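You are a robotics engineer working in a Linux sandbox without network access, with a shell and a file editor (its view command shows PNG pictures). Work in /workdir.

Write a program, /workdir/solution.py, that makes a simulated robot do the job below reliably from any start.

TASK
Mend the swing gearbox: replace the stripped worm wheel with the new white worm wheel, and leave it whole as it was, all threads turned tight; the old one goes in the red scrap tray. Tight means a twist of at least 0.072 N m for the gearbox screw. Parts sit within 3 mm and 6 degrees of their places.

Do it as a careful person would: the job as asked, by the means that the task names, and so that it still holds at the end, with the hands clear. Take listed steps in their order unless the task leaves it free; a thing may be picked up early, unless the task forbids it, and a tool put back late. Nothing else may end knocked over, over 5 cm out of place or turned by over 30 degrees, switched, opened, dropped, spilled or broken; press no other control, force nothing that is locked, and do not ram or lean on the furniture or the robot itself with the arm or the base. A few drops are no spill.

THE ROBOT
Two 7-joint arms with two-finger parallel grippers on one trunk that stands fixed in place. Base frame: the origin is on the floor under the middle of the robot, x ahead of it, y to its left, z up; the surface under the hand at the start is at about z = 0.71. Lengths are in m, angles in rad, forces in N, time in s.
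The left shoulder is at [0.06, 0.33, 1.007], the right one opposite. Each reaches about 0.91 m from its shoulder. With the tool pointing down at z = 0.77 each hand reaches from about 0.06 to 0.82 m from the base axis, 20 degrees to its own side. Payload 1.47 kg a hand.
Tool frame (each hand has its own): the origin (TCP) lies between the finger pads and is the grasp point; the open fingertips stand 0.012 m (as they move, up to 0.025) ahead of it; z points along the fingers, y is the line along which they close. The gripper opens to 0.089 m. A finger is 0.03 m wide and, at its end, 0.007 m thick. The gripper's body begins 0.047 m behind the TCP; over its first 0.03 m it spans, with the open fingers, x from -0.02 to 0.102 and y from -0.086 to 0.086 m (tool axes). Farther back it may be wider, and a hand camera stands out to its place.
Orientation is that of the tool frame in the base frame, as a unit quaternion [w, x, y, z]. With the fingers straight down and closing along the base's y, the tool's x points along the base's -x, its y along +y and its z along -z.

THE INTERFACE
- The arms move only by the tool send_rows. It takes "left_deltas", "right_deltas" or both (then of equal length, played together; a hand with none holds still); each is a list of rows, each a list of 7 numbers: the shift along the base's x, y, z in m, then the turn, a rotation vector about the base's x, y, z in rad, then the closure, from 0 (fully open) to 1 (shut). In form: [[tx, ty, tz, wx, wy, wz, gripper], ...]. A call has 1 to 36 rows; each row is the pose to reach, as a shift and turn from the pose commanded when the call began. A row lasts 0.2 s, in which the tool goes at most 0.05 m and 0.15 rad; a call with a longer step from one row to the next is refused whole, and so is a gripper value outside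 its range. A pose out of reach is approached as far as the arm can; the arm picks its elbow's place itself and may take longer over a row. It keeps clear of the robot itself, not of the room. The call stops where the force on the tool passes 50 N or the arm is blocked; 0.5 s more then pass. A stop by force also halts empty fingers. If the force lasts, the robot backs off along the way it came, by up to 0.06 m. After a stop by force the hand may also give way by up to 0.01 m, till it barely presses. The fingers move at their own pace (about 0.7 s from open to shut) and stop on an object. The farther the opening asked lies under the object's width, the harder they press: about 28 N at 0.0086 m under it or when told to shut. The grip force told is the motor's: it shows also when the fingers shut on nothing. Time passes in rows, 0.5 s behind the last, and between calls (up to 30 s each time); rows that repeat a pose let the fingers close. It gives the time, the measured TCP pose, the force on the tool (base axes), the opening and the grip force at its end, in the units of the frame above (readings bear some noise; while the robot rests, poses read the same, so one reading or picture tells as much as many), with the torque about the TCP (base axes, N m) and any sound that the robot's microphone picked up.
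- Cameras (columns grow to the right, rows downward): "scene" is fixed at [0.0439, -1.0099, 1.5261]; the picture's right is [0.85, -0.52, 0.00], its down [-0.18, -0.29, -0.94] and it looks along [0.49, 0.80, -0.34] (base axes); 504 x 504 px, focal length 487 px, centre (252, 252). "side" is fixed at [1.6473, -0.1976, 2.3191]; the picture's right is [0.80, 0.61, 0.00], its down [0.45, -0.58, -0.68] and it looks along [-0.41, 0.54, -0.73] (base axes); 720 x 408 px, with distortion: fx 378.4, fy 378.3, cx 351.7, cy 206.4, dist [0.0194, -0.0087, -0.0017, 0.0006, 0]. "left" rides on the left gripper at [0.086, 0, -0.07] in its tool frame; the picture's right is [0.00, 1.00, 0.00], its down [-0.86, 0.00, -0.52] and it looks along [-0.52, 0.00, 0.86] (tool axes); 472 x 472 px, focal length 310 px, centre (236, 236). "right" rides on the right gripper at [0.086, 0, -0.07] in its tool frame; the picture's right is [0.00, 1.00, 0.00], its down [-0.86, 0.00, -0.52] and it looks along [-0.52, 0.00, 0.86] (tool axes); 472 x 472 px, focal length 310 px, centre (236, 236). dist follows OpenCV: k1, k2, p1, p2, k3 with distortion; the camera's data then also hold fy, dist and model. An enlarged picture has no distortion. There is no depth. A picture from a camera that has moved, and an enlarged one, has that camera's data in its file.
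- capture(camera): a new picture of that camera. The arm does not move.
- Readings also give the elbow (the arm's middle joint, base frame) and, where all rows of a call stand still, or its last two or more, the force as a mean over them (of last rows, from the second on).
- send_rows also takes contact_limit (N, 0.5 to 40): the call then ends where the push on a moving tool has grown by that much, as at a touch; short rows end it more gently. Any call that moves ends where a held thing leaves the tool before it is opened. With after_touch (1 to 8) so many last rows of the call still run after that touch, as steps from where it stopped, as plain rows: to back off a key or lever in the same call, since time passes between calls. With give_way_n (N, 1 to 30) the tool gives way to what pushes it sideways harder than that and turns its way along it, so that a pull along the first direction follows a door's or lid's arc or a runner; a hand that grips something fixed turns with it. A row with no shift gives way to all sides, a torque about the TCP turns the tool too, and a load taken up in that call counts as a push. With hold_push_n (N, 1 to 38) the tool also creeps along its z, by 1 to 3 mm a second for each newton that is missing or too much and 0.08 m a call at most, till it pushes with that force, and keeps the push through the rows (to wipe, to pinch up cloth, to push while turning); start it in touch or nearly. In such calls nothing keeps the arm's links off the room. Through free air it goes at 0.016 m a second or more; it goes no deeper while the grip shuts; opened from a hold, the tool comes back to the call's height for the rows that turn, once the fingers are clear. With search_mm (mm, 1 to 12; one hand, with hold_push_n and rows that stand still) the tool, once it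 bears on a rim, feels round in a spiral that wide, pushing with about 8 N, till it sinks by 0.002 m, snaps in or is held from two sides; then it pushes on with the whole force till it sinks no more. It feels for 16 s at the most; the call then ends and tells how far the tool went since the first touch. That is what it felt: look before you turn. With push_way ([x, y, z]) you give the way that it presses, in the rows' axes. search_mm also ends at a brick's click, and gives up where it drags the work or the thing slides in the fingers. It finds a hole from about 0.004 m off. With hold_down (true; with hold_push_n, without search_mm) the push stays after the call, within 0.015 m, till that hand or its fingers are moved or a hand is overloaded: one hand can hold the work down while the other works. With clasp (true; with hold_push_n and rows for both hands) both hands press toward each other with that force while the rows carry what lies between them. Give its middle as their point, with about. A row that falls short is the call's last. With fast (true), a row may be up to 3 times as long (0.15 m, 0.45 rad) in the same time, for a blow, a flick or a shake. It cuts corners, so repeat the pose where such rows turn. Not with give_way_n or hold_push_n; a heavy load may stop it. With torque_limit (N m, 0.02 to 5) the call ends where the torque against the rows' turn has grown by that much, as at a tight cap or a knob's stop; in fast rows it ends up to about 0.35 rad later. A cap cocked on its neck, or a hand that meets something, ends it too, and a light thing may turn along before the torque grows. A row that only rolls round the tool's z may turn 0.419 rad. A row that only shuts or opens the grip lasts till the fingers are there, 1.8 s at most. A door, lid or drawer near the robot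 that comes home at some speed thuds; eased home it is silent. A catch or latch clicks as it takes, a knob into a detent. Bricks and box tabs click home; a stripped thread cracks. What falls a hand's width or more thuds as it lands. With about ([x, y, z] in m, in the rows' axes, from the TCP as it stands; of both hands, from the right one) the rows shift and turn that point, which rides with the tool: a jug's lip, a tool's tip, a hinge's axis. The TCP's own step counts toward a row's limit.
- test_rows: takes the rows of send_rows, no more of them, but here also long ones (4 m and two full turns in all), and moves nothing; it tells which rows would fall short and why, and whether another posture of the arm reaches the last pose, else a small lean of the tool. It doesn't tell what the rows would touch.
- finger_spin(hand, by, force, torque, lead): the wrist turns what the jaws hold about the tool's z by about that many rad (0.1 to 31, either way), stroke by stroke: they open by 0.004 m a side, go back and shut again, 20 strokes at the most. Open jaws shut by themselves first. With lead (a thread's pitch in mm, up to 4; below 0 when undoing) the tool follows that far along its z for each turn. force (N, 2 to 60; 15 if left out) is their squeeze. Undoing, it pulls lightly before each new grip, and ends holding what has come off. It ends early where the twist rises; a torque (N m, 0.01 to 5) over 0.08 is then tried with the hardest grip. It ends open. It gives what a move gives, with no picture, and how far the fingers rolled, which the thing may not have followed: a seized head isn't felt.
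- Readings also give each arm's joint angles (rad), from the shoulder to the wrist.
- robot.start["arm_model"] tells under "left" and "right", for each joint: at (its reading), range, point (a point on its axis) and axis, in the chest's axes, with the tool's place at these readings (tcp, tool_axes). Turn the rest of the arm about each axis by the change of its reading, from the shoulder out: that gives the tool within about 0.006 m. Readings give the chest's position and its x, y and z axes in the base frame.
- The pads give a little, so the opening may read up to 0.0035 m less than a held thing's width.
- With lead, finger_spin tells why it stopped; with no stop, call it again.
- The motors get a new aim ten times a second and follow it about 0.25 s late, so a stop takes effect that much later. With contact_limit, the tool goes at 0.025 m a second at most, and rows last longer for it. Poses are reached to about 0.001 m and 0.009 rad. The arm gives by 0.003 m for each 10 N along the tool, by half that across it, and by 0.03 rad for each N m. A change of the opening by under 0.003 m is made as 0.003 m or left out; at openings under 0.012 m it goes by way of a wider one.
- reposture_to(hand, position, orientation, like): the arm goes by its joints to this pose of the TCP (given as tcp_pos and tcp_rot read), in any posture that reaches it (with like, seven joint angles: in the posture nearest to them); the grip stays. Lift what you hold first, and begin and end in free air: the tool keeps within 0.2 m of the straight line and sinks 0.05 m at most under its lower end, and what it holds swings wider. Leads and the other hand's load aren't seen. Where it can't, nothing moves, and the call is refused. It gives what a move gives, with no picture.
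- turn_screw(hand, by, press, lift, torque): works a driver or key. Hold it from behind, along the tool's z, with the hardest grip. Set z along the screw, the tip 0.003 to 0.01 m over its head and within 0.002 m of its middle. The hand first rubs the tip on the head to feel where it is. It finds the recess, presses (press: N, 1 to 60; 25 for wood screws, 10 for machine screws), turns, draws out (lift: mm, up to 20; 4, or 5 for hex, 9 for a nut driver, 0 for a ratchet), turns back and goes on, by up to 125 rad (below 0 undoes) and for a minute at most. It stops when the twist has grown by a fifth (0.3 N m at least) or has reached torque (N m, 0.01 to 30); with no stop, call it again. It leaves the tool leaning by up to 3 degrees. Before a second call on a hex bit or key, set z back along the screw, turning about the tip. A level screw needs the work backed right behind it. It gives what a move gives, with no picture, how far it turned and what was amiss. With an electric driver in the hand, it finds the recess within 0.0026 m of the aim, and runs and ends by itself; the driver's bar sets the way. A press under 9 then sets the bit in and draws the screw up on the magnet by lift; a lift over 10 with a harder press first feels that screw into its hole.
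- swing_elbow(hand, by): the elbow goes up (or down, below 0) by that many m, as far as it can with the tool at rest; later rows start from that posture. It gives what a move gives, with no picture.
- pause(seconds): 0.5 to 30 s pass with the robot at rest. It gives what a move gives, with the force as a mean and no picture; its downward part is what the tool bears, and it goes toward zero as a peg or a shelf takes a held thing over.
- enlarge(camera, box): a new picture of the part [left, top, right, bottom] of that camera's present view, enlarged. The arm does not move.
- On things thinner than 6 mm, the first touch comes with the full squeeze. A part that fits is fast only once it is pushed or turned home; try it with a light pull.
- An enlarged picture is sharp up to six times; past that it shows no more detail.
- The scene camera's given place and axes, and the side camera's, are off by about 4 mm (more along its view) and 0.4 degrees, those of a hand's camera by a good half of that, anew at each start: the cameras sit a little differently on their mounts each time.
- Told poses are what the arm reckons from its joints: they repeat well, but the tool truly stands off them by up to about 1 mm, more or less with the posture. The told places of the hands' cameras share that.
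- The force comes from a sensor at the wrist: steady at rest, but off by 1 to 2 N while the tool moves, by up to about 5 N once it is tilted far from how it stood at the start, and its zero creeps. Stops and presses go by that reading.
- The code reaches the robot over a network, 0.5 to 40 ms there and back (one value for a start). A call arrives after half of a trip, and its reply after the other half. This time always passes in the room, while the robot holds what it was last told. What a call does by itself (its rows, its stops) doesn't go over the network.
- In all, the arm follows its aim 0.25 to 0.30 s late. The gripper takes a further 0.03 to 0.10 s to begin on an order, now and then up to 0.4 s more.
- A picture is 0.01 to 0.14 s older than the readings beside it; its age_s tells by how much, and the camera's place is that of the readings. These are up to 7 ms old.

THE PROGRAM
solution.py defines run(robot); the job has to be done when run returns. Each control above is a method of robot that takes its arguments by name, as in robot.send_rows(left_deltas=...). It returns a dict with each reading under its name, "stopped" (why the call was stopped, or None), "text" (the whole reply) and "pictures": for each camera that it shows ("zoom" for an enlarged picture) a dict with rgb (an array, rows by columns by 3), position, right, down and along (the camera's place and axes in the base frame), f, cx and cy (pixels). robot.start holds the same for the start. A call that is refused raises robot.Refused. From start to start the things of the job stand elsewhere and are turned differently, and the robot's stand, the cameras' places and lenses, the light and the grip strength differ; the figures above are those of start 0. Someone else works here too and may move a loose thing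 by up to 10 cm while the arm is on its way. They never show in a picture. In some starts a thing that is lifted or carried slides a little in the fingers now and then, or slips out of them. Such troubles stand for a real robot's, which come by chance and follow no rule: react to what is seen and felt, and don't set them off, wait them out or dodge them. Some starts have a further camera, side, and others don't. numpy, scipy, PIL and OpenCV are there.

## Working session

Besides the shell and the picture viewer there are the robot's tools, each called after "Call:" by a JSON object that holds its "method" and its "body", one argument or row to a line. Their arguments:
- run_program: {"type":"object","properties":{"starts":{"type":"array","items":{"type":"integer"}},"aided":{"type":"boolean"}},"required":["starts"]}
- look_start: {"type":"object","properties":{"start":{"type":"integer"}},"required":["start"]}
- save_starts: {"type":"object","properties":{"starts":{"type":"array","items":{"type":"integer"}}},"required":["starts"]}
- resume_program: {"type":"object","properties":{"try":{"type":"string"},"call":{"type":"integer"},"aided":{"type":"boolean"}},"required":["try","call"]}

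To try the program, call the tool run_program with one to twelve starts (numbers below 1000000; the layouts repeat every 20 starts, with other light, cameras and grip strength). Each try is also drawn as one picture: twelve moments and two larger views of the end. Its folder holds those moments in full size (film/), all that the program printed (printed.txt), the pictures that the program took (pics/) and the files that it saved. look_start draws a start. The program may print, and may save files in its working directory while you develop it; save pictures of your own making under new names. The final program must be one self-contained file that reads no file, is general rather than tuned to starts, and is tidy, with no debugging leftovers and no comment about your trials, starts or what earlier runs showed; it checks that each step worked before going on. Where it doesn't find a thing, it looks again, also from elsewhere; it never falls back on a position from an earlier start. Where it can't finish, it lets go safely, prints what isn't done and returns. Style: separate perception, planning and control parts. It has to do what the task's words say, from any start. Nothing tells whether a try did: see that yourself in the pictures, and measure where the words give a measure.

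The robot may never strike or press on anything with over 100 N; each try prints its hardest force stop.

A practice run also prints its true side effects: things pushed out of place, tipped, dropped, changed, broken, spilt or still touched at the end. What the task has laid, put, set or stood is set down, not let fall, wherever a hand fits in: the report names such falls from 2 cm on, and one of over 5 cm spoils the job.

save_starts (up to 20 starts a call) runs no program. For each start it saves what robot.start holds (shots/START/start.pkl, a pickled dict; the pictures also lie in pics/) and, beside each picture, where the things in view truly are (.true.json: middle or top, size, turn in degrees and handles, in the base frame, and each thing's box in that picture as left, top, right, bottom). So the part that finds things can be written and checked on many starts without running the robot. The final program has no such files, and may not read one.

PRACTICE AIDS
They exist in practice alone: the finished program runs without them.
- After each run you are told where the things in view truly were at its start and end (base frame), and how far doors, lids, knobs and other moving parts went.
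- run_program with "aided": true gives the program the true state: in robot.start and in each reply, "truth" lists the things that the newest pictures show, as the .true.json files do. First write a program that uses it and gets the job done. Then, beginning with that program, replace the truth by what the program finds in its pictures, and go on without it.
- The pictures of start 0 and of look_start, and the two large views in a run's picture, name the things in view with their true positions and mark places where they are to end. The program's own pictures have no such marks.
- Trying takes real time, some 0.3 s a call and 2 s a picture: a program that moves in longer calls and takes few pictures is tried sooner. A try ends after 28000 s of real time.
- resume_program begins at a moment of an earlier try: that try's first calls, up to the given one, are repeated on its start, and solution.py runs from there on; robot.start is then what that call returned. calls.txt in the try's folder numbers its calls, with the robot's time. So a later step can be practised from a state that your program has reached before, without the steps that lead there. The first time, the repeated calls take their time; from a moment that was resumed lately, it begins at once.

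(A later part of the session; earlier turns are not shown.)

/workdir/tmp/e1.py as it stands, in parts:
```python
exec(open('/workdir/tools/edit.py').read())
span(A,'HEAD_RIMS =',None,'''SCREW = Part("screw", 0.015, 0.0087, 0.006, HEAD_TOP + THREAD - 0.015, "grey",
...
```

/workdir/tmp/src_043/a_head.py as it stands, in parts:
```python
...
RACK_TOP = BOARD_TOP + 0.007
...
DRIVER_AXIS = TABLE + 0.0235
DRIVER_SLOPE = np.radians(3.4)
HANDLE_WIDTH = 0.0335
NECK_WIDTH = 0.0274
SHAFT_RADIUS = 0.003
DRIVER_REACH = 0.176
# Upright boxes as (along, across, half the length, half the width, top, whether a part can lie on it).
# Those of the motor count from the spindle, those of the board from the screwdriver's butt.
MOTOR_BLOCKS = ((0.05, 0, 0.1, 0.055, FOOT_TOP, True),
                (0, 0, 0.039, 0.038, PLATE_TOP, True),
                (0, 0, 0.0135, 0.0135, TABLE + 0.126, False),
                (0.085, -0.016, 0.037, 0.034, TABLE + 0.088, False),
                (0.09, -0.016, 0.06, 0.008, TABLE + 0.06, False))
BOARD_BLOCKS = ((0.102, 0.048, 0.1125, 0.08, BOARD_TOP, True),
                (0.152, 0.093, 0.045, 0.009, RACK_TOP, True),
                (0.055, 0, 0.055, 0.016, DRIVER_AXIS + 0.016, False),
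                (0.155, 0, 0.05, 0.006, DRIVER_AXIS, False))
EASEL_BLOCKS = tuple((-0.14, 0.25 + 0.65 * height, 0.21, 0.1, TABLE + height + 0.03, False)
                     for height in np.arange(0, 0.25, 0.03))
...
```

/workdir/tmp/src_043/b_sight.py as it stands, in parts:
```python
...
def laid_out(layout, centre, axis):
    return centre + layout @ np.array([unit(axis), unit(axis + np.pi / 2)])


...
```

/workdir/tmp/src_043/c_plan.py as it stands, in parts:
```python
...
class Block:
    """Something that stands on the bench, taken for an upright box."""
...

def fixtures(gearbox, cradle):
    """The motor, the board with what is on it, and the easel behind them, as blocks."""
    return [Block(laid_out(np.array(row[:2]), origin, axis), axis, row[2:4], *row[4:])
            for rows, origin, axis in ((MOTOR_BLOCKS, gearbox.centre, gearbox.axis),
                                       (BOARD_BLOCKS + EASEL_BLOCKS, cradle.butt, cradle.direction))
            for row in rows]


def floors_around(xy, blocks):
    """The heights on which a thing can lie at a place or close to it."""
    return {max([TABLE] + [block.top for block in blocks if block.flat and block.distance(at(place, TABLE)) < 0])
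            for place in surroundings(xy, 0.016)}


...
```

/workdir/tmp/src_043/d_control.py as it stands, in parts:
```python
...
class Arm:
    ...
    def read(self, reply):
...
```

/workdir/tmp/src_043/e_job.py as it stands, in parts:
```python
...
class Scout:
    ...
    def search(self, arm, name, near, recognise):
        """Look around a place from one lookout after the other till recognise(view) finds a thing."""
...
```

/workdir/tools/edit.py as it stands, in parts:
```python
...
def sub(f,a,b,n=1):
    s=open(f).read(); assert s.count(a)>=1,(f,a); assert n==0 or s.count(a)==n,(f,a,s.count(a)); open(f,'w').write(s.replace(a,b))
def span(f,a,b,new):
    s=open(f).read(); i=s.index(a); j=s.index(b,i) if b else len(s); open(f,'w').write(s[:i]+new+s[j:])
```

```bash
cd /workdir && cat src/b_sight.py; cat src/z_dev.py; cat tools/dev.sh
```

```text
# ---------------------------------------------------------------------------------------------
# Perception
# ---------------------------------------------------------------------------------------------

class Camera:
    """What is learnt about one camera: its colour gains, and its mounting error in its own axes."""

    def __init__(self, picture):
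        pixels = picture["rgb"].reshape(-1, 3).astype(float)
        pixels = pixels[(pixels[:, 1] > 35) & (pixels.max(axis=1) < 245)]
        grey = np.median(pixels / pixels[:, 1:2], axis=0) * np.median(pixels[:, 1])
        self.gains = np.float32(0.35 / grey)
        self.mount = np.zeros(6)
        self.focal, self.middle = picture["f"], picture["cx"]

    def box_around(self, point, radius):
        """The square of the picture that shows a ball around a point given in the tool's axes."""
        seen = CAMERA_AXES @ (point - CAMERA_PLACE)
        half = int(np.clip(self.focal * radius / seen[2], 40, self.middle))
        column, row = np.clip(self.middle + self.focal * seen[:2] / seen[2], half, 2 * self.middle - half)
        return [int(column) - half, int(row) - half, int(column) + half, int(row) + half]

    def view(self, picture):
        return View(picture, self.gains, self.mount)

    def calibrate(self, sightings):
        """Fit the mounting error to (view, pattern) pairs of the seated screws; tells whether they agree."""
        def misfit(guess):
            mount, true_places = guess[:6], laid_out(SCREW_LAYOUT, guess[6:8], guess[8])
            errors = [mount[:3] / [0.002, 0.002, 0.0045], mount[3:] / 0.004]
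            for view, pattern in sightings:
                mended = View(view.picture, self.gains, mount)
                for seen, true in zip(pattern.places[pattern.visible], true_places[pattern.visible]):
                    errors.append((mended.ground(view.pixel(at(seen, HEAD_TOP)), HEAD_TOP) - true) / 0.0003)
            return np.concatenate(errors)

        first = sightings[0][1]
        fit = least_squares(misfit, [*self.mount, *first.centre, first.axis], x_scale=0.001)
        if fit.cost < 30:
            self.mount = fit.x[:6]
        return fit.cost < 30


class View:
    """A picture together with the place and the axes of the camera that took it."""

    def __init__(self, picture, gains, mount):
        told = np.array([picture["right"], picture["down"], picture["along"]]).T
        self.picture, self.gains = picture, gains
        self.image = picture["rgb"].astype(np.float32) * gains
        self.eye = np.array(picture["position"]) + told @ mount[:3]
        self.axes = told @ turn(mount[3:])
        self.focal = picture["f"]
        self.middle = np.array([picture["cx"], picture["cy"]]) - 0.5

    def pixel(self, points):
        seen = (points - self.eye) @ self.axes
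        return self.middle + self.focal * seen[..., :2] / np.maximum(seen[..., 2:], 1e-6)

    def ray(self, pixel):
        return self.axes @ np.append((np.asarray(pixel) - self.middle) / self.focal, 1)

    def ground(self, pixel, z):
        ray = self.ray(pixel)
        return (self.eye + ray * (z - self.eye[2]) / ray[2])[:2]

    def grain(self, point):
        """The size of one pixel at a point."""
        return length(point - self.eye) / self.focal

    def from_above(self, grid, z):
        """The picture laid on a level plane, and which cells of the grid it covers."""
        levels = np.full((grid.count, grid.count), z)
        pixels = self.pixel(np.dstack([grid.places, levels])).astype(np.float32)
        image = cv2.remap(self.image, pixels, None, cv2.INTER_LINEAR, borderMode=cv2.BORDER_REPLICATE)
        return image, ((pixels >= 0) & (pixels <= np.array(self.image.shape[1::-1]) - 1)).all(axis=2)


class Grid:
    """A square of cells around a centre; rows run along x and columns along y."""

    def __init__(self, centre, half, step):
        self.centre, self.step = np.asarray(centre)[:2], step
        self.count = 2 * int(half / step) + 1
        self.corner = self.centre - step * (self.count // 2)
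        self.places = self.corner + step * np.moveaxis(np.indices((self.count, self.count)), 0, -1)

    def cell(self, xy):
        cell = np.rint((xy - self.corner) / self.step).astype(int).clip(0, self.count - 1)
        return cell[..., 0], cell[..., 1]

    def distances(self, xy):
        return np.linalg.norm(self.places - xy, axis=2)

    def peak(self, scores, near, within):
        """The best place within a distance of a point, and its score."""
        allowed = np.where(self.distances(near) <= within, scores, -np.inf)
        cell = np.unravel_index(np.argmax(allowed), allowed.shape)
        return self.places[cell], float(allowed[cell])

    def peaks(self, scores, near, within, count, apart):
        """The best places, one after the other, that lie some way apart."""
        for _ in range(count):
            xy, score = self.peak(scores, near, within)
            yield xy, score
            scores = np.where(self.distances(xy) < apart, 0, scores)


def blur(image, sigma):
    return cv2.GaussianBlur(np.float32(image), (0, 0), sigma)


def correlate(field, kernel):
    """The real part of the correlation of a complex field with a complex kernel."""
    return sum(cv2.filter2D(np.float32(take(field)), -1, np.float32(take(kernel)),
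                            borderType=cv2.BORDER_CONSTANT) for take in (np.real, np.imag))


def colour_mask(image, colour):
    """Which pixels of a balanced image have a colour."""
    red, green, blue = np.moveaxis(blur(image, 1), -1, 0)
    warmth = (red - blue) / (red + blue + 0.03)
    redness = (red - green) / (red + green + 0.03)
    return {
        "white": (np.abs(warmth) < 0.18) & (green > 0.48),
        "grey": np.abs(warmth) < 0.14,
        "yellow": (warmth > 0.14) & (redness < 0.6 * warmth),
        "red": (redness > 0.25) & (redness > 0.8 * warmth),
        "blue": warmth < -0.17,
    }[colour]


def tinted(view, image, part):
    """Which pixels of an image from a view have a part's colour, or are too bright to tell."""
    return colour_mask(image, part.colour) | (image[..., 0] > 250 * view.gains[0])


def edge_field(view, grid, z):
    """The slopes of the picture on a level plane, scaled so that a clear edge is above 1 in any light."""
    image, covered = view.from_above(grid, z)
    along_x, along_y = np.gradient(blur(image, 1.2), axis=(0, 1))
    slope = (along_x + 1j * along_y) * covered[..., None]
    energy = np.mean(np.abs(slope) ** 2, axis=2)
    contrast = blur(energy, 2.5) + 3 * np.median(energy[covered] if covered.any() else 0) + 2e-6
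    return slope / np.sqrt(contrast)[..., None]


def rim_scores(view, grid, rims, top):
    """For each cell, how well the picture's edges follow the rims of a thing that stands there."""
    away = bearing(grid.centre - view.eye[:2])
    total = 0
    for rim in rims:
        slope = edge_field(view, grid, top - rim.drop)
        cells = rim.radius / grid.step
        rows, columns = np.mgrid[-int(cells) - 3:int(cells) + 4, -int(cells) - 3:int(cells) + 4]
        angle = np.arctan2(columns, rows)
        ring = np.exp(-(np.hypot(rows, columns) - cells) ** 2) * (rim.arc * np.cos(angle - away) >= 0)
        ring /= ring.sum()
        if rim.shade == EITHER:
            total += correlate(np.mean(slope ** 2, axis=2), ring * np.exp(2j * angle))
        else:
            total += correlate(np.mean(slope * np.abs(slope), axis=2), -rim.shade * ring * np.exp(1j * angle))
    return total / len(rims)


def find_part(view, part, near, within, count=1, by_colour=True):
    """The likeliest places of an upright part's top around a point, as (place, score) pairs."""
    grid = Grid(near, within + part.width / 2 + 0.003, max(0.8 * view.grain(near), 0.00018))
    scores = rim_scores(view, grid, part.rims, near[2])
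    if by_colour:
        image = view.from_above(grid, near[2])[0]
        scores = scores * np.minimum(1, 1.6 * blur(tinted(view, image, part), part.width / 4 / grid.step))
    return [(at(xy, near[2]), score) for xy, score in grid.peaks(scores, near[:2], within, count, part.width)]


@dataclass
class Lying:
    """A part as it has come to rest: its middle, its axis's tilt, and where its top end points."""
    middle: np.ndarray
    tilt: float
    direction: float
    score: float = 0.0

    @property
    def axes(self):
        return turn(self.direction * UP) @ turn([0, self.tilt, 0])


def find_oddments(view, part, near, within, count):
    """The places where something of a part's size and colour stands out most from the ground around it."""
    grid, z = Grid(near, within, 0.001), TABLE + part.shape.width / 2
    size = part.shape.width / grid.step
    image, covered = view.from_above(grid, z)
    shades = np.uint8(np.clip(150 * np.sqrt(image), 0, 255))
    contrast = np.linalg.norm(shades - np.float32(cv2.medianBlur(shades, 2 * int(1.5 * size) + 1)), axis=2)
    odd = np.minimum(1, contrast / 40) * tinted(view, image, part) * covered
    scores = (blur(odd, size / 3) - 1.7 * blur(odd, size)) * (1 - grid.distances(grid.centre) / 3 / within)
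    return [at(xy, z) for xy, _ in grid.peaks(scores, grid.centre, within, count, part.height)]


def outline(view, part, lying, step):
    """The edge that a lying part shows on the level plane through its middle, as a kernel."""
    around = np.linspace(0, 2 * np.pi, 24, endpoint=False)
    circles = np.array([np.c_[radius * unit(around).T, 0 * around + height] for height, radius in part.shape.outline])
    rays = lying.middle + circles @ lying.axes.T - view.eye
    cells = (view.eye + rays * (lying.middle[2] - view.eye[2]) / rays[..., 2:] - lying.middle)[..., 1::-1] / step
    half = int(np.abs(cells).max()) + 4
    mask = np.zeros((6 * half + 3,) * 2, np.uint8)
    for ends in zip(cells, cells[1:]):
        cv2.fillConvexPoly(mask, cv2.convexHull(np.int32(3 * (np.vstack(ends) + half) + 1.5)), 1)
    along_x, along_y = np.gradient(blur(mask, 1.5)[1::3, 1::3])
    slope = along_x + 1j * along_y
    return slope ** 2 / np.sum(np.abs(slope) ** 2)


def find_lying(views, part, near, within, floors, turns=36):
    """The way of lying around a place that best fits a part's outline in views that agree to a millimetre."""
    step = max(part.shape.width / 40, *(0.8 * view.grain(near) for view in views))
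    grid = Grid(near, within + part.height, step)
    window = np.ones((2 * int(0.0008 / step) + 1,) * 2)
    fields = {}

    def fit(guess):
        z = guess.middle[2]
        if z not in fields:
            fields[z] = [np.mean(edge_field(view, grid, z) ** 2, axis=2) for view in views]
        fits = [correlate(field, outline(view, part, guess, step)) for view, field in zip(views, fields[z])]
        scores = np.mean([0.8 * cv2.dilate(each, window) + 0.2 * each for each in fits], axis=0)
        xy, score = grid.peak(scores, near[:2], within)
        return Lying(at(xy, z), guess.tilt, guess.direction, score)

    def best(guesses):
        return max(map(fit, guesses), key=lambda lying: lying.score)

    rough = best(Lying(at(near, floor + part.shape.extent(tilt)), tilt, 2 * np.pi * k / turns)
                 for floor in floors for tilt in part.shape.tilts for k in range(turns if 0 < tilt < 3 else 1))
    return best(Lying(rough.middle, rough.tilt, rough.direction + aside) for aside in np.linspace(-4, 4, 7) / turns)


def crossing(sightings):
    """The point nearest to the lines of sight, given as (view, a point on the line) pairs."""
    across = [np.eye(3) - np.outer(point - view.eye, point - view.eye) / length(point - view.eye) ** 2
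              for view, point in sightings]
    return np.linalg.solve(sum(across), sum(a @ view.eye for a, (view, _) in zip(across, sightings)))


def laid_out(layout, centre, axis):
    return centre + layout @ np.array([unit(axis), unit(axis + np.pi / 2)])


@dataclass
class Pattern:
    """Three screws or screw holes: the pose that fits them, and where and how well each is seen.

    The gearbox's centre is its spindle, and its axis points from there to the motor.
    """
    centre: np.ndarray
    axis: float
    holes: np.ndarray
    places: np.ndarray
    scores: np.ndarray

    @property
    def visible(self):
        return self.scores > 0.6

    @property
    def count(self):
        return int(np.sum(self.visible))


def find_pattern(view, layout, marks, near, within, axis=None):
    """A layout of three marks, each given as (rims, height), around a place and turned about like axis."""
    grid = Grid(near, within + 0.052, max(0.8 * view.grain(at(near, marks[0][1])), 0.00025))
    play = 0.0008 + grid.step
    levels = {mark: rim_scores(view, grid, *mark) for mark in set(marks)}
    scores = [levels[mark] for mark in marks]
    window = np.ones((2 * int(play / grid.step) + 1,) * 2)
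    spread = np.array([cv2.dilate(np.sqrt(level.clip(0, 1)), window) for level in scores])
    centres = Grid(near, within, play).places.reshape(-1, 1, 2)
    swing = np.clip(within / 0.04, 0.3, 0.7)
    angles = np.arange(-np.pi, np.pi, 0.02) if axis is None else axis + np.arange(-swing, swing, 0.02)
    fits = np.array([spread[(range(3), *grid.cell(laid_out(layout, centres, angle)))].sum(axis=1)
                     for angle in angles])
    best_angle, best_centre = np.unravel_index(np.argmax(fits), fits.shape)
    guesses = laid_out(layout, centres[best_centre], angles[best_angle])
    places, peaks = map(np.array, zip(*(grid.peak(level, guess, 2 * play) for level, guess in zip(scores, guesses))))
    weights = 2000 * peaks.clip(0.05, 1)[:, None] ** 2
    pose = least_squares(lambda p: ((laid_out(layout, p[:2], p[2]) - places) * weights).ravel(),
                         [*centres[best_centre, 0], angles[best_angle]], loss="soft_l1").x
    return Pattern(pose[:2], pose[2], laid_out(layout, pose[:2], pose[2]), places, peaks)


def find_edge(view, centre, distance, facing):
    """The direction in which a level straight edge, a distance from a centre, truly faces, or None."""
    along, across = np.meshgrid(np.arange(-0.02, 0.02, 0.0005), np.arange(-0.003, 0.003, 0.0001))
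    middle = centre + at(distance * unit(facing), 0)
    angles, steps = facing + np.arange(-0.15, 0.15, 0.002), []
    for angle in angles:
        band = middle + across[..., None] * at(unit(angle), 0) + along[..., None] * at(unit(angle + np.pi / 2), 0)
        profile = cv2.remap(view.image, np.float32(view.pixel(band)), None, cv2.INTER_LINEAR).mean(axis=(1, 2))
        steps.append(np.sum(np.diff(profile) ** 2))
    return angles[np.argmax(steps)] if max(steps) > 2 * np.median(steps) else None


def patches(view, grid, z, colour, smallest, largest):
    """The places (n by 2) of each patch of a colour whose area lies between two bounds."""
    image, covered = view.from_above(grid, z)
    mask = np.uint8(colour_mask(image, colour) & covered)
    count, labels = cv2.connectedComponents(cv2.morphologyEx(mask, cv2.MORPH_CLOSE, np.ones((7, 7))))
    areas = np.bincount(labels.ravel()) * grid.step ** 2
    return [grid.places[labels == k] for k in range(1, count) if smallest < areas[k] < largest]


def find_tray(view, near, within):
    """The middle of the red tray, or None."""
    for patch in patches(view, Grid(near, within + 0.08, 0.0015), TABLE + 0.02, "red", 0.007, 0.02):
        middle, sides, _ = cv2.minAreaRect(np.float32(patch))
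        if 0.095 < min(sides) and max(sides) < 0.135:
            return np.array(middle)
    return None


@dataclass
class Driver:
    """The screwdriver as it lies: the end of its handle, and the direction to its tip."""
    butt: np.ndarray
    direction: float

    def lies_like(self, other):
        return length(self.butt - other.butt) < 0.009 and abs(wrap(self.direction - other.direction)) < 0.07


def find_driver(view, near, within):
    """The screwdriver, known by the two blue ends of its handle, or None."""
    blue = patches(view, Grid(near, within + 0.1, 0.0007), DRIVER_AXIS + 0.004, "blue", 1.5e-4, 1e-3)
    for neck in blue:
        for cap in blue:
            span = neck.mean(axis=0) - cap.mean(axis=0)
            if not 0.068 < length(span) < 0.092:
                continue
            axes = np.array([unit(bearing(span)), unit(bearing(span) + np.pi / 2)])
            (neck_low, neck_high), (cap_low, cap_high) = (
                np.percentile(patch @ axes.T, [1, 99], axis=0) for patch in (neck, cap))
            if neck_high[0] - neck_low[0] > cap_high[0] - cap_low[0]:
                butt = np.array([cap_low[0], (cap_low[1] + cap_high[1]) / 2]) @ axes
                return Driver(butt, bearing((neck_low + neck_high) / 2 @ axes - butt))
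    return None


def find_tip(view, near):
    """The pixel of the driver's tip, or None: where its shaft, rising from the picture's foot, ends."""
    half = round(SHAFT_RADIUS / view.grain(near))
    downward, across = np.abs(np.gradient(np.log(blur(view.image.mean(axis=2), 1.5) + 0.03)))
    sides = np.sqrt(np.roll(across, half, axis=1) * np.roll(across, -half, axis=1))
    stretch = cv2.blur(sides, (1, 2 * half + 1))
    ending = np.roll(stretch, -half, axis=0) - np.roll(stretch, half, axis=0)
    scores = np.sqrt(ending.clip(0) * cv2.blur(downward, (2 * half - 1, 1)))
    rows, columns = np.indices(scores.shape)
    expected = view.pixel(near)
    scores[np.hypot(columns - expected[0], rows - expected[1]) > 4 * half] = 0
    row, column = np.unravel_index(np.argmax(scores), scores.shape)
    return np.array([column, row]) if scores[row, column] > 0.012 else None


def clutter(view, grid):
    """For each cell, 1 where the bench shows colour or edges, 0 where it is bare, between if unseen."""
    image, covered = view.from_above(grid, TABLE)
    edges = np.hypot(*np.gradient(np.log(blur(image.mean(axis=2), 0.7) + 0.05))) > 0.08
    return np.where(covered, edges | ~colour_mask(image, "grey"), 0.15)



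# ------------------------------- development tail -------------------------------
import pickle, traceback, sys, time
RESUME=None      # (run folder, step index)
SLIP_STOP=False
STOP_AFTER=None  # last step index to do
np.set_printoptions(precision=4, suppress=True, linewidth=200)
def _stack(depth):
    f=sys._getframe(depth); names=[]; part=None
    while f:
        n=f.f_code.co_name
        if f.f_code.co_filename==_stack.__code__.co_filename and n not in('run','call','follow','move','look','<lambda>','<listcomp>','<genexpr>','_run','wrapped','tried','attempt','d_tried','d_attempt'): names.append(n)
        if part is None and isinstance(f.f_locals.get('part'),Part): part=f.f_locals['part'].name
        f=f.f_back
    return '>'.join(names[::-1])+(f'[{part}]' if part else '')
class Logged:
    SKIP=('time_s','left_','right_','chest','right joints','left joints','head pan')
    def __init__(s,robot):
        s.r=robot; s.start=robot.start; s.Refused=robot.Refused; s.f=open('log.txt','w'); s.n=0; s.known={}; s.where=''; s.truth=None; s.job=None; s.screws=None
    def note(s,*a): print('##',*a,file=s.f,flush=True)
    def watch(s,truth):
        for t in truth or []:
            if 'centre' in t and 'yaw' in t and t['name']!='gearbox screw':
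                o=s.known.get(t['name'])
                if o is None or np.linalg.norm(np.array(o['centre'])-t['centre'])>0.0025 or abs(o.get('tilt',0)-t.get('tilt',0))>1 or abs(o['yaw']-t['yaw'])>2:
                    s.note('truth',t['name'],t['centre'],t.get('yaw'),t.get('tilt')); s.known[t['name']]=t
        sc=sorted((t['centre'],t['tilt']) for t in truth or [] if t['name']=='gearbox screw')
        if sc and sc!=s.screws: s.note('truth screws',*[f"{c} {t}" for c,t in sc]); s.screws=sc
    def __getattr__(s,name):
        fn=getattr(s.r,name)
        def call(**kw):
            w=_stack(1)
            if w!=s.where: print('>>',w,file=s.f); s.where=w
            try: d=fn(**kw)
            except s.Refused as e: s.n+=1; print(s.n,'REFUSED',name,e,file=s.f,flush=True); raise
            s.n+=1
            side='left' if ('left_deltas' in kw or kw.get('hand')=='left' or kw.get('camera')=='left') else 'right'
            ex=' | '.join(l for l in d.get('text','').split('\n') if not l.startswith(s.SKIP) and not l.startswith('stops so far')).replace("the force on the tool changed by as much as was asked; the commanded pose now lies on the row's line, as far along as the tool got",'touch')
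            opts={k:(len(v) if k.endswith('deltas') else v) for k,v in kw.items() if k not in('hand','camera','position','orientation','like')}
            if side+'_tcp_pos' in d:
                q=d[side+'_tcp_rot']; h=bearing(Rotation.from_quat([*q[1:],q[0]]).as_matrix()[:,0]); J=d[side+'_joint angles']
                print(s.n,f"{d['time_s']:.0f}",name[:5],side[0],*d[side+'_tcp_pos'],f'h{h:.3f}','F',*d[side+'_ft_force'],'Tz',d[side+'_torque'][2],'o',d[side+'_opening'],'J',round(J[0],1),round(J[4],1),round(J[6],2),' '.join(f"{k.replace('left_deltas','n').replace('right_deltas','n')}={v}" for k,v in opts.items()),ex[:400],file=s.f,flush=True)
            else: print(s.n,name,side[0],ex[:300] if name=='test_rows' else '',file=s.f,flush=True)
            if name in('capture','enlarge'):
                arm=getattr(s.job,side); s.truth=d.get('truth')
                for p in d['pictures'].values():
                    q={k:v for k,v in p.items() if k!='rgb'}
                    q['position']=q['position']-arm.level*UP
                    q.update(truth=d.get('truth'),label=w,side=side,tcp=arm.place,axes=arm.axes,opening=arm.opening,gains=arm.camera.gains,mount=arm.camera.mount)
                    pickle.dump(q,open(f'p{s.n:03d}.pkl','wb')); cv2.imwrite(f'p{s.n:03d}.png',p['rgb'][:,:,::-1])
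                s.watch(d.get('truth'))
            return d
        return call
def _names(robot):
    n={k:v for k,v in globals().items() if isinstance(v,Part) or (isinstance(v,type) and v.__module__==Job.__module__)}
    n.update(robot=robot,Refused=robot.Refused); return n
def _save(job,robot,path):
    ids={id(v):k for k,v in _names(robot).items()}
    class P(pickle.Pickler):
        def persistent_id(s,o): return ids.get(id(o))
    for a in (job.left,job.right): a.reply={k:v for k,v in a.reply.items() if k not in('pictures',)}
    P(open(path,'wb')).dump((robot.n,job))
def _load(robot,path):
    names=_names(robot)
    class U(pickle.Unpickler):
        def persistent_load(s,k): return names[k]
    return U(open(path,'rb')).load()
def experiment(job,robot): return False
def run(robot):
    robot=Logged(robot); robot.watch(robot.start.get('truth')); G=globals()
    def spy(owner,name,extra=None):
        fn=owner[name] if isinstance(owner,dict) else getattr(owner,name)
        def wrapped(*a,**k):
            r=fn(*a,**k); robot.note(name,str(extra(a,r) if extra else r).replace('array','').replace('np.float64','').replace('\n','').replace('  ',' ')[:260]); return r
        if isinstance(owner,dict): owner[name]=wrapped
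        else: setattr(owner,name,wrapped)
    for n in ('find_part','find_tray','find_driver','find_tip','crossing','find_edge','find_lying','find_oddments'): spy(G,n)
    spy(G,'find_pattern',lambda a,r: f"{r.centre} {r.axis:.4f} sc {r.scores.round(2)} off {(1000*np.linalg.norm(r.places-r.holes,axis=1)).round(1)}")
    spy(Screws,'spin',lambda a,r: (a[1:],{k:round(1000*v,1) for k,v in a[0].scout.lifts.items()}))
    spy(Arm,'feel_top'); spy(Screwdriver,'measure_tip',lambda a,r:a[0].tip); spy(Arm,'bear',lambda a,r:a[0].force-a[0].unloaded); spy(Screwdriver,'tighten'); spy(Camera,'calibrate',lambda a,r:(r,a[0].mount)); spy(Arm,'feel_down',lambda a,r:(r,round(1000*(a[0].place[2]-a[1]),1)))
    def d_tried(self,action):
        try: action()
        except self.troubles as trouble:
            robot.where0=robot.where; robot.note('TROUBLE',trouble); print(f'call {robot.n} {robot.where}: {trouble}')
            for arm in (self.right,self.left): arm.look()
            if isinstance(trouble,Slipped) and SLIP_STOP and (self.fitter.carried or self.screws.carried is not None or 'tighten' not in robot.where0):
                _save(self,robot,'state99.pkl'); robot.note('STEP',99,'after call',robot.n)
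                arm=self.left if 'left hand' in str(trouble) else self.right
                arm.stay(5); xy=arm.place[:2].copy()
                (self.right if arm is self.left else self.left).rest()
                for place,heading in list(lookouts(arm.side,xy))[:3]: arm.travel(place,heading); arm.look()
                raise Exception('slip stop')
            return False
        return True
    Job.tried=d_tried
    first=0
    if RESUME:
        first=RESUME[1]; robot.n,job=_load(robot,f'/workdir/runs/{RESUME[0]}/state{first}.pkl')
    else: job=Job(robot)
    robot.job=job
    for a in (job.left,job.right):
        if np.ndim(a.unloaded)==0: a.unloaded=a.force; a.hang=0.034
    if not hasattr(job.scout,'cradle'): job.scout.cradle=job.driver.__dict__.get('cradle') or job.scout.driver; job.driver.tip=DRIVER_REACH*UP
    if not hasattr(job,'gleaner'):
        job.gleaner=job.fitter.gleaner=job.screws.gleaner=Gleaner(job.scout)
        for st in job.scout.loose.values(): st.fallen=not st.gauged
    if RESUME and RESUME[1]==99: job.let_go()
    if RESUME and len(RESUME)>2: first=RESUME[2]
    attempt=Job.attempt; count=[first]
    def d_attempt(self,step):
        robot.note('STEP',count[0],'after call',robot.n); _save(self,robot,f'state{count[0]}.pkl'); count[0]+=1
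        return attempt(self,step)
    Job.attempt=d_attempt
    try:
        if not experiment(job,robot): job.run(job.steps()[first:None if STOP_AFTER is None else STOP_AFTER+1])
    except Exception as e: robot.note('CRASH',traceback.format_exc()); print('CRASH',repr(e),robot.n,robot.where)
    print('calls',robot.n,'cpu %.0f'%time.process_time())
#!/bin/sh
# dev.sh run step[,first] [stop] [experiment file]: build solution.py for a resume
cd /workdir; ./build.sh | grep -v solution.py
{ echo "RESUME=('$1',$2)"; [ -n "$3" ] && echo "STOP_AFTER=$3"; [ -n "$4" ] && cat $4; } >> solution.py
grep "STEP ${2%%,*} " runs/$1/log.txt
```

View /workdir/tmp/g.png

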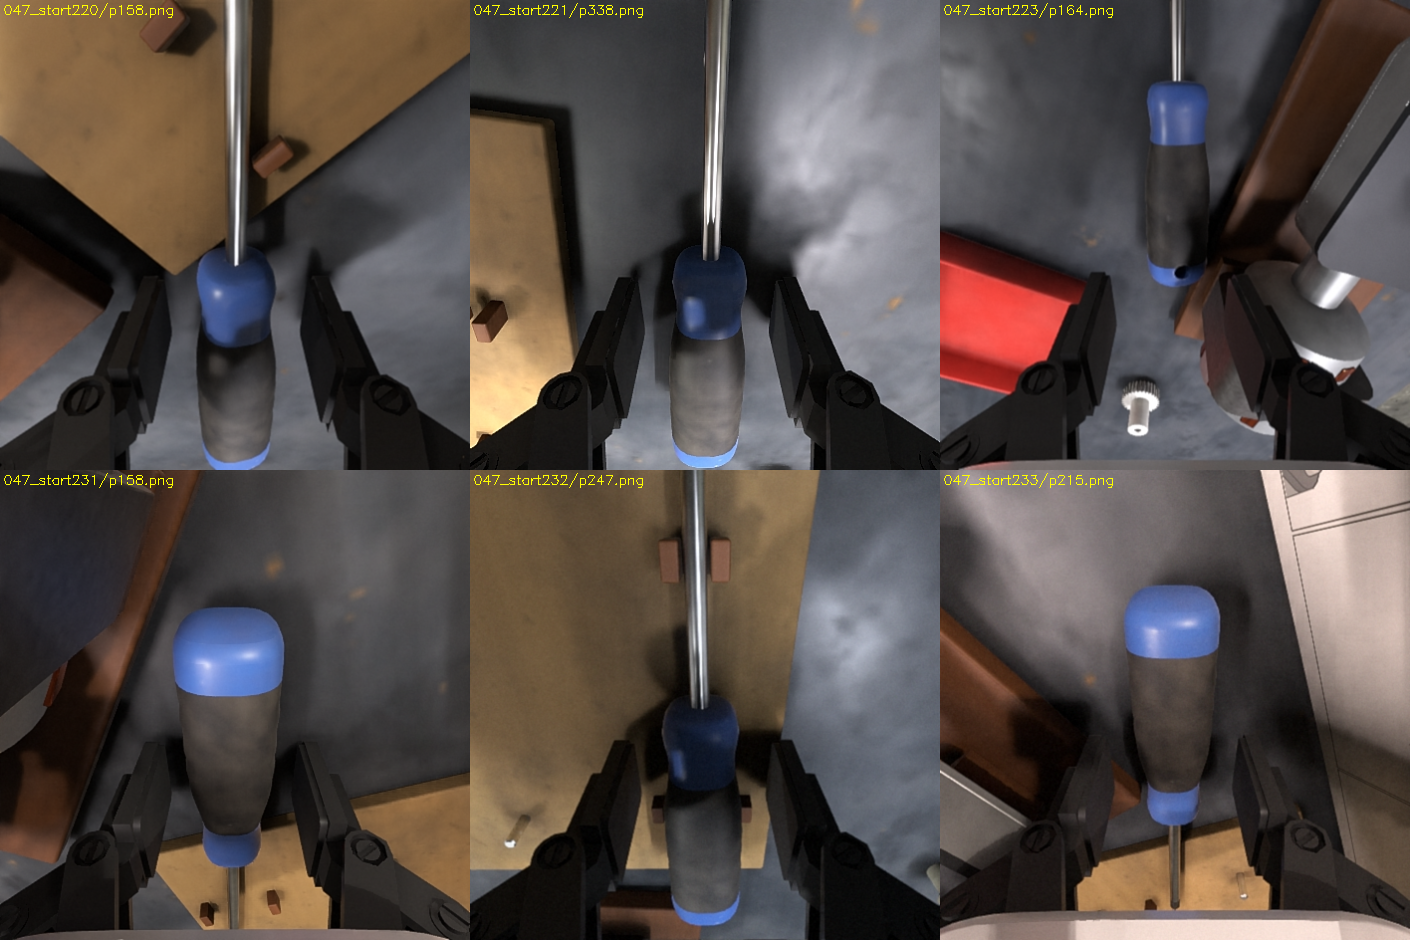

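```bash
cd /workdir && ls runs | tail -30; cat tools/lg.py; cat tools/ev.py; for r in runs/047*; do echo $r; cat $r/printed.txt | cut -c1-200 | head -20; done
```

```text
042_start200
042_start201
042_start202
042_start203
042_start205
042_start206
042_start208
043_start1000
043_start1001
043_start1002
043_start1003
043_start1004
043_start1005
043_start1006
043_start1007
043_start1008
043_start1009
043_start1010
043_start1011
044_start1008
045_start1008
046_start1008
047_start220
047_start221
047_start223
047_start228
047_start231
047_start232
047_start233
047_start237
import sys,re
# lg.py run first last : compact log view
run=sys.argv[1]; a=int(sys.argv[2]); b=int(sys.argv[3]); w=int(sys.argv[4]) if len(sys.argv)>4 else 170
n=0
for l in open(f'/workdir/runs/{run}/log.txt'):
    l=l.rstrip()
    m=re.match(r'(\d+) ',l)
    if m: n=int(m.group(1))
    if a<=n<=b and not re.match(r'\d+ (enlarge|capture)',l):
        l=l.replace('send_ ','').replace('contact_limit','cl').replace('out of reach, approached as far as the arm can','OOR'); l=re.sub(r'stops so far: \d+( \| )?','',l); l=re.sub(r'head pan[^|]*','',l)
        print(l[:w])
import sys,re
# ev.py run [first last w]: notes and unusual events only
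a=int(sys.argv[2]) if len(sys.argv)>2 else 0; b=int(sys.argv[3]) if len(sys.argv)>3 else 9999; w=int(sys.argv[4]) if len(sys.argv)>4 else 150
n=0;t=0;where=''
for l in open(f'/workdir/runs/{sys.argv[1]}/log.txt'):
    l=l.rstrip(); m=re.match(r'(\d+) (\d+)?',l)
    if m: n=int(m.group(1)); t=m.group(2) or t
    if l.startswith('>>'): where=l[3:].replace('traced>','')
    if not a<=n<=b: continue
    l=l.replace('send_ ','').replace('contact_limit','cl').replace('out of reach, approached as far as the arm can','OOR'); l=re.sub(r'stops so far: \d+( \| )?','',l)
    if l.startswith('##'):
        if not re.search('nest|cutters|leaflet|wire|cloth|rotor|gear scrap',l): print(n,t,'' if 'truth' in l else where[-28:],l[2:w])
    elif re.search(r'OOR|heard|leant|left the tool|blocked|turn_|passed|search',l) and m: print(l[:w+60])
runs/047_start220
The gearbox is mended.
call 157 experiment>tidy>lift>grip>stay: the screwdriver does not lie in its cradle
call 201 experiment>tidy>lift>grip>stay: the screwdriver does not lie in its cradle
call 244 experiment>tidy>lift>grip>stay: the screwdriver does not lie in its cradle
call 288 experiment>tidy>lift>grip>stay: the screwdriver does not lie in its cradle
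kind 0 ([0.429, -0.255, 0.723], -45.0, 119) LOST 118 298
calls 298 cpu 8
runs/047_start221
The gearbox is mended.
kind 2 ([0.614, -0.19, 0.733], -88.0, 0) OK 147 152
kind 0 ([0.574, -0.107, 0.728], -37.0, 32) OK 190 211
kind 0 ([0.659, -0.234, 0.733], 102.0, 22) OK 249 273
call 337 experiment>tidy>lift>grip>stay: the screwdriver does not lie in its cradle
call 379 experiment>tidy>lift>grip>stay: the screwdriver does not lie in its cradle
call 421 experiment>tidy>lift>grip>stay: the screwdriver does not lie in its cradle
call 463 experiment>tidy>lift>grip>stay: the screwdriver does not lie in its cradle
kind 1 ([0.527, -0.27, 0.722], -85.0, 101) LOST 294 473
calls 473 cpu 11
runs/047_start223
The gearbox is mended.
call 88 experiment>fetch>hand_to_left>travel: what the right hand held has slipped from it
call 163 experiment>tidy>lift>travel: something is in the way of the right hand
call 178 experiment>tidy>lift>travel: something is in the way of the right hand
call 193 experiment>tidy>lift>travel: something is in the way of the right hand
call 208 experiment>tidy>lift>travel: something is in the way of the right hand
kind 0 ([0.565, -0.135, 0.718], -64.0, 157) LOST 153 218
calls 218 cpu 6
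runs/047_start228
The gearbox is mended.
kind 0 ([0.475, -0.246, 0.733], 27.0, 65) OK 117 138
kind 1 ([0.508, -0.366, 0.734], -80.0, 43) OK 159 183
kind 2 ([0.511, -0.168, 0.718], 180.0, 173) OK 218 240
call 325 experiment>tidy>lay>rise: the screwdriver does not lie in its cradle
kind 0 ([0.607, -0.073, 0.718], -91.0, 157) OK 278 338
calls 338 cpu 8
runs/047_start231
The gearbox is mended.
call 157 experiment>tidy>lift>grip>stay: the screwdriver does not lie in its cradle
call 201 experiment>tidy>lift>grip>stay: the screwdriver does not lie in its cradle
call 245 experiment>tidy>lift>grip>stay: the screwdriver does not lie in its cradle
call 289 experiment>tidy>lift>grip>stay: the screwdriver does not lie in its cradle
kind 0 ([0.477, -0.222, 0.724], -112.0, 101) LOST 118 299
calls 299 cpu 7
runs/047_start232
The gearbox is mended.
call 173 experiment>tidy>lay>travel: what the right hand held has slipped from it
call 246 experiment>tidy>lift>grip>stay: the screwdriver does not lie in its cradle
call 292 experiment>tidy>lift>grip>stay: the screwdriver does not lie in its cradle
call 338 experiment>tidy>lift>grip>stay: the screwdriver does not lie in its cradle
kind 0 ([0.691, -0.263, 0.728], 152.0, 31) LOST 117 348
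calls 348 cpu 8
runs/047_start233
The gearbox is mended.
kind 1 ([0.453, -0.224, 0.733], -101.0, 22) OK 104 135
call 214 experiment>tidy>lift>grip>stay: the screwdriver does not lie in its cradle
call 258 experiment>tidy>lift>grip>stay: the screwdriver does not lie in its cradle
call 302 experiment>tidy>lift>grip>stay: the screwdriver does not lie in its cradle
call 347 experiment>tidy>lift>grip>stay: the screwdriver does not lie in its cradle
kind 0 ([0.534, -0.042, 0.724], -116.0, 101) LOST 173 357
calls 357 cpu 8
runs/047_start237
The gearbox is mended.
kind 0 ([0.405, -0.271, 0.725], 36.0, 65) OK 118 142
kind 1 ([0.45, -0.34, 0.725], -78.0, 22) OK 163 186
call 196 experiment>fetch>hand_to_left: what the right hand held has slipped from it
kind 0 ([0.399, -0.235, 0.725], 65.0, 0) OK 260 283
kind 2 ([0.473, -0.215, 0.718], 79.0, 173) OK 318 340
calls 340 cpu 8
```

```bash
cd /workdir && cat tools/edit.py && cat build.sh && cat > tmp/e17.py <<'EOF'
exec(open('/workdir/tools/edit.py').read())
sub(A,'''HANDLE_WIDTH = 0.0335
NECK_WIDTH = 0.0274
''','''HANDLE_WIDTH = 0.029
HANDLE_GAP = 0.052
''')
sub(A,'''                (0.152, 0.093, 0.045, 0.009, RACK_TOP, True),
                (0.055, 0, 0.055, 0.016, DRIVER_AXIS + 0.016, False),
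                (0.155, 0, 0.05, 0.006, DRIVER_AXIS, False))
''','''                (0.152, 0.093, 0.045, 0.009, RACK_TOP, True))
DRIVER_BLOCKS = ((0.055, 0, 0.055, 0.016, DRIVER_AXIS + 0.016, False),
                 (0.155, 0, 0.05, 0.006, DRIVER_AXIS, False))
''')
sub(A,"# Those of the motor count from the spindle, those of the board from the screwdriver's butt.","# Those of the motor count from the spindle, the others from the screwdriver's butt.")
span(C,'def fixtures(gearbox, cradle):','def floors_around','''def blocks_at(rows, origin, axis):
    return [Block(laid_out(np.array(row[:2]), origin, axis), axis, row[2:4], *row[4:]) for row in rows]


def fixtures(gearbox, cradle, driver=None):
    """The motor, the board, the easel behind them and, if it is given, the screwdriver, as blocks."""
    return (blocks_at(MOTOR_BLOCKS, gearbox.centre, gearbox.axis)
            + blocks_at(BOARD_BLOCKS + EASEL_BLOCKS, cradle.butt, cradle.direction)
            + (blocks_at(DRIVER_BLOCKS, driver.butt, driver.direction) if driver else []))


''')
EOF
python3 - <<'EOF'
import re
s=open('/workdir/src/e_job.py').read()
for i,l in enumerate(s.split('\n')):
    if re.search('fixtures|HANDLE_WIDTH|NECK_WIDTH|0\.052|is_reversed',l): print(i+1,l)
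EOF
```

```text
A,B,C,D,J,Z=('/workdir/src/'+f+'.py' for f in('a_head','b_sight','c_plan','d_control','e_job','z_dev'))
def sub(f,a,b,n=1):
    s=open(f).read(); assert s.count(a)>=1,(f,a); assert n==0 or s.count(a)==n,(f,a,s.count(a)); open(f,'w').write(s.replace(a,b))
def span(f,a,b,new):
    s=open(f).read(); i=s.index(a); j=s.index(b,i) if b else len(s); open(f,'w').write(s[:i]+new+s[j:])
#!/bin/sh
cd /workdir/src
if [ "$1" = final ]; then cat a_head.py b_sight.py c_plan.py d_control.py e_job.py > ../solution.py
else cat a_head.py b_sight.py c_plan.py d_control.py e_job.py z_dev.py > ../solution.py; fi
python -c "import ast;exec(open('../solution.py').read())" && python ../tools/undef.py; wc -l ../solution.py
73         blocks = fixtures(self.gearbox, self.cradle)
104         blocks = fixtures(self.gearbox, self.cradle)
112         return fixtures(self.gearbox, self.cradle) + loose
251             reverse = is_reversed(known)
253             self.right.travel(within_reach("right", place, place[2] + 0.13), heading, gap=0.052)
643         if not right.holds(HANDLE_WIDTH) or right.place[2] > DRIVER_AXIS + FINGERTIP:
644             right.grip(0.052)
654         right.grip(0.052)
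665             reverse = is_reversed(seen)
685         if not left.holds(NECK_WIDTH):
700         if not right.holds(HANDLE_WIDTH):
707         if not self.left.holds(NECK_WIDTH) and not self.right.holds(HANDLE_WIDTH):
711         if self.right.holds(HANDLE_WIDTH) and not self.from_behind:
713         if not self.right.holds(HANDLE_WIDTH):
719         if right.holds(HANDLE_WIDTH) and self.from_behind:
721         if self.left.holds(NECK_WIDTH):
723         if right.holds(HANDLE_WIDTH):<stdin>:4: SyntaxWarning: invalid escape sequence '\.'
```

```bash
cd /workdir && python3 tools/lg.py 047_start232 117 200 150 | grep -v "find_driver None" | head -90
```

```text
117 209 repos r 0.33 -0.4198 1.0001 h-0.321 F -0.2 0.6 -0.4 Tz 0.01 o 0.0 J -0.3 -0.0 0.0
>> experiment>travel
118 213 r 0.5232 -0.1895 1.0298 h2.743 F -0.1 0.3 -0.3 Tz 0.0 o 0.0 J 0.6 0.0 -2.45 n=15
>> experiment
## truth blue screwdriver [0.691, -0.263, 0.728] 152.0 31
## truth screws [0.575, -0.133, 0.773] 0 [0.578, -0.073, 0.773] 0 [0.637, -0.136, 0.773] 0
## STEP 219 after call 119
>> experiment>tidy>locate_driver>travel
120 217 r 0.563 -0.2129 0.8801 h-1.585 F 0.0 0.4 -0.5 Tz 0.0 o 0.0521 J 0.6 0.1 1.72 n=16
121 218 r 0.5617 -0.2122 0.8763 h-1.582 F -0.2 0.3 -0.5 Tz 0.01 o 0.0521 J 0.6 0.1 1.72 n=1 cl=8
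>> experiment>tidy>locate_driver
## truth screws [0.575, -0.133, 0.773] 0 [0.578, -0.073, 0.773] 0
>> experiment>tidy>locate_driver>search_driver>search>travel
123 221 r 0.5225 -0.1903 1.0308 h2.743 F 0.0 0.3 -0.3 Tz -0.01 o 0.0521 J 0.2 0.0 -2.45 n=16
>> experiment>tidy>locate_driver>search_driver>search
## truth screws [0.575, -0.133, 0.773] 0 [0.578, -0.073, 0.773] 0 [0.637, -0.136, 0.773] 0
## find_driver Driver(butt=([ 0.783 , -0.3132]), direction=2.6410581007900387)
>> experiment>tidy>locate_driver>travel
125 225 r 0.7112 -0.2742 0.881 h-0.505 F 0.2 0.6 0.1 Tz -0.01 o 0.0521 J 0.2 0.1 0.54 n=14
126 226 r 0.7115 -0.2738 0.8762 h-0.503 F 0.2 0.7 -0.2 Tz 0.0 o 0.0521 J 0.2 0.1 0.54 n=1 cl=8
>> experiment>tidy>locate_driver
## truth orange side cutters [1.092, -0.126, 0.717] -142.0 0
## truth screws [0.575, -0.133, 0.773] 0 [0.578, -0.073, 0.773] 0
## find_driver Driver(butt=([ 0.7807, -0.3125]), direction=2.6198330698121635)
>> experiment>tidy>lift>travel
128 228 r 0.7615 -0.3007 0.8818 h-0.518 F 0.4 0.5 0.6 Tz 0.0 o 0.0521 J 0.1 0.1 0.52 n=4
129 232 r 0.761 -0.3021 0.7877 h-0.516 F -0.1 0.0 0.0 Tz 0.01 o 0.0521 J 0.1 0.1 0.51 n=3 cl=8
>> experiment>tidy>lift>touch
130 236 r 0.7614 -0.3021 0.7326 h-0.528 F 0.1 -1.4 0.6 Tz -0.02 o 0.0521 J 0.1 0.1 0.52 n=14 cl=4
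>> experiment>tidy>lift>grip>stay
131 238 r 0.762 -0.3021 0.7348 h-0.526 F -1.1 -1.0 3.6 Tz 0.04 o 0.0333 J 0.1 0.1 0.52 n=3
>> experiment>tidy>lift>rise
132 239 r 0.7619 -0.3018 0.7725 h-0.518 F -0.1 0.5 -1.2 Tz 0.01 o 0.0333 J 0.1 0.1 0.51 n=5
>> experiment>tidy>lay>travel
133 244 r 0.5624 -0.212 0.8795 h1.554 F 0.1 0.2 -1.0 Tz 0.0 o 0.0333 J 0.0 -0.1 -1.27 n=22
134 249 r 0.5627 -0.2119 0.7807 h1.551 F -0.2 0.4 -1.1 Tz 0.01 o 0.0333 J 0.0 -0.1 -1.23 n=3 cl=8
>> experiment>tidy>lay>touch
135 253 r 0.5631 -0.212 0.7427 h1.562 F -0.3 0.3 0.9 Tz 0.01 o 0.0333 J 0.0 -0.2 -1.21 n=14 cl=3
>> experiment>tidy>lay>grip>stay
136 254 r 0.563 -0.2118 0.7418 h1.562 F 0.0 0.4 -0.1 Tz 0.0 o 0.0521 J 0.0 -0.2 -1.21 n=3
>> experiment>tidy>lay>rise
137 256 r 0.5623 -0.2124 0.9103 h1.559 F -0.1 0.2 -0.4 Tz 0.0 o 0.0521 J -0.0 -0.1 -1.28 n=5
>> experiment>tidy>locate_driver>travel
138 258 r 0.5628 -0.212 0.8802 h-1.588 F -0.2 0.4 -0.2 Tz 0.01 o 0.0521 J 0.3 0.0 1.81 n=11
139 259 r 0.5621 -0.2121 0.8761 h-1.586 F 0.1 0.6 -0.3 Tz 0.0 o 0.0521 J 0.3 0.0 1.8 n=1 cl=8
>> experiment>tidy>locate_driver
## truth blue screwdriver [0.561, -0.292, 0.734] -86.0 16
## truth gearbox leaflet [0.807, -0.036, 0.844] -73.0 0
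## truth red scrap tray [0.586, 0.138, 0.722] -91.0 0
## find_driver Driver(butt=([ 0.5544, -0.1851]), direction=-1.5307455336800855)
>> experiment>tidy>lift>travel
141 260 r 0.5578 -0.255 0.8804 h-1.533 F -0.3 0.0 0.1 Tz 0.0 o 0.0521 J 0.2 0.0 1.67 n=4
142 265 r 0.5572 -0.2548 0.7876 h-1.533 F -0.1 0.0 -0.3 Tz 0.0 o 0.0521 J 0.2 0.0 1.66 n=3 cl=8
>> experiment>tidy>lift>touch
143 269 r 0.5567 -0.2547 0.7404 h-1.531 F -0.4 0.4 1.0 Tz 0.0 o 0.0521 J 0.2 0.1 1.64 n=14 cl=4 stopped in row 12 (right hand): touch
>> experiment>tidy>lift
144 270 r 0.5567 -0.255 0.7436 h-1.531 F 0.2 0.3 -0.4 Tz -0.01 o 0.0521 J 0.2 0.1 1.64 n=1
>> experiment>tidy>lift>grip>stay
145 271 r 0.5573 -0.2549 0.7443 h-1.534 F -1.0 0.2 3.6 Tz 0.03 o 0.0429 J 0.2 0.1 1.64 n=3
146 272 r 0.5573 -0.2549 0.7433 h-1.534 F 0.0 0.2 -0.4 Tz 0.0 o 0.0525 J 0.2 0.1 1.64 n=3
>> experiment>tidy>locate_driver>travel
147 274 r 0.5562 -0.2068 0.8798 h-1.534 F 0.3 0.4 -0.4 Tz 0.0 o 0.0525 J 0.3 0.0 1.76 n=8
148 275 r 0.5542 -0.2075 0.8763 h-1.534 F -0.2 0.3 -0.2 Tz 0.0 o 0.0525 J 0.3 0.0 1.76 n=1 cl=8
>> experiment>tidy>locate_driver
## truth blue screwdriver [0.556, -0.293, 0.734] -86.0 16
## truth gear board [0.605, -0.295, 0.721] -89.0 0
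## truth screws [0.575, -0.133, 0.773] 0 [0.578, -0.073, 0.773] 0 [0.637, -0.136, 0.773] 0
## find_driver Driver(butt=([ 0.549 , -0.1867]), direction=-1.5212590261150158)
>> experiment>tidy>lift>travel
150 277 r 0.5502 -0.2092 0.8807 h-1.520 F 0.0 0.3 -0.3 Tz 0.0 o 0.0525 J 0.3 0.0 1.75 n=3
151 281 r 0.55 -0.2083 0.7879 h-1.520 F 0.0 0.5 0.1 Tz 0.0 o 0.0525 J 0.3 0.0 1.74 n=3 cl=8
>> experiment>tidy>lift>touch
152 285 r 0.5514 -0.208 0.7413 h-1.520 F -0.8 0.2 2.3 Tz 0.02 o 0.0469 J 0.3 0.0 1.74 n=14 cl=4 stopped in row 13 (right hand): touch
>> experiment>tidy>lift
153 286 r 0.5498 -0.2086 0.7428 h-1.520 F -0.2 0.5 -0.3 Tz 0.01 o 0.0515 J 0.3 0.0 1.74 n=1
>> experiment>tidy>lift>grip>stay
154 288 r 0.5499 -0.2085 0.7429 h-1.520 F -0.2 0.0 2.5 Tz 0.01 o 0.0337 J 0.3 0.0 1.74 n=3
>> experiment>tidy>lift>rise
155 289 r 0.55 -0.2087 0.7832 h-1.520 F -0.2 0.0 -1.1 Tz 0.0 o 0.0337 J 0.3 0.0 1.74 n=5
>> experiment>tidy>lay>travel
156 292 r 0.5632 -0.2117 0.88 h-1.586 F 0.2 0.4 -1.1 Tz 0.01 o 0.0337 J 0.3 0.0 1.8 n=10
157 296 r 0.5628 -0.2119 0.7811 h-1.586 F 0.0 0.3 -1.0 Tz 0.01 o 0.0337 J 0.3 0.0 1.79 n=3 cl=8
>> experiment>tidy>lay>touch
158 300 r 0.5624 -0.212 0.7456 h-1.586 F -0.1 0.4 0.3 Tz -0.02 o 0.0337 J 0.3 0.0 1.79 n=14 cl=3 stopped in row 14 (right hand): touch
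>> experiment>tidy>lay>grip>stay
159 301 r 0.5624 -0.2121 0.7456 h-1.579 F -0.2 0.4 -0.1 Tz 0.0 o 0.0515 J 0.3 0.0 1.77 n=3
>> experiment>tidy>lay>rise
160 303 r 0.562 -0.2121 0.9102 h-1.579 F -0.1 0.0 -0.5 Tz -0.01 o 0.0515 J 0.3 0.0 1.8 n=5
>> experiment>tidy>locate_driver>travel
161 304 r 0.5634 -0.2119 0.8794 h-1.579 F -0.4 0.2 0.0 Tz 0.0 o 0.0515 J 0.3 0.0 1.79 n=3
```

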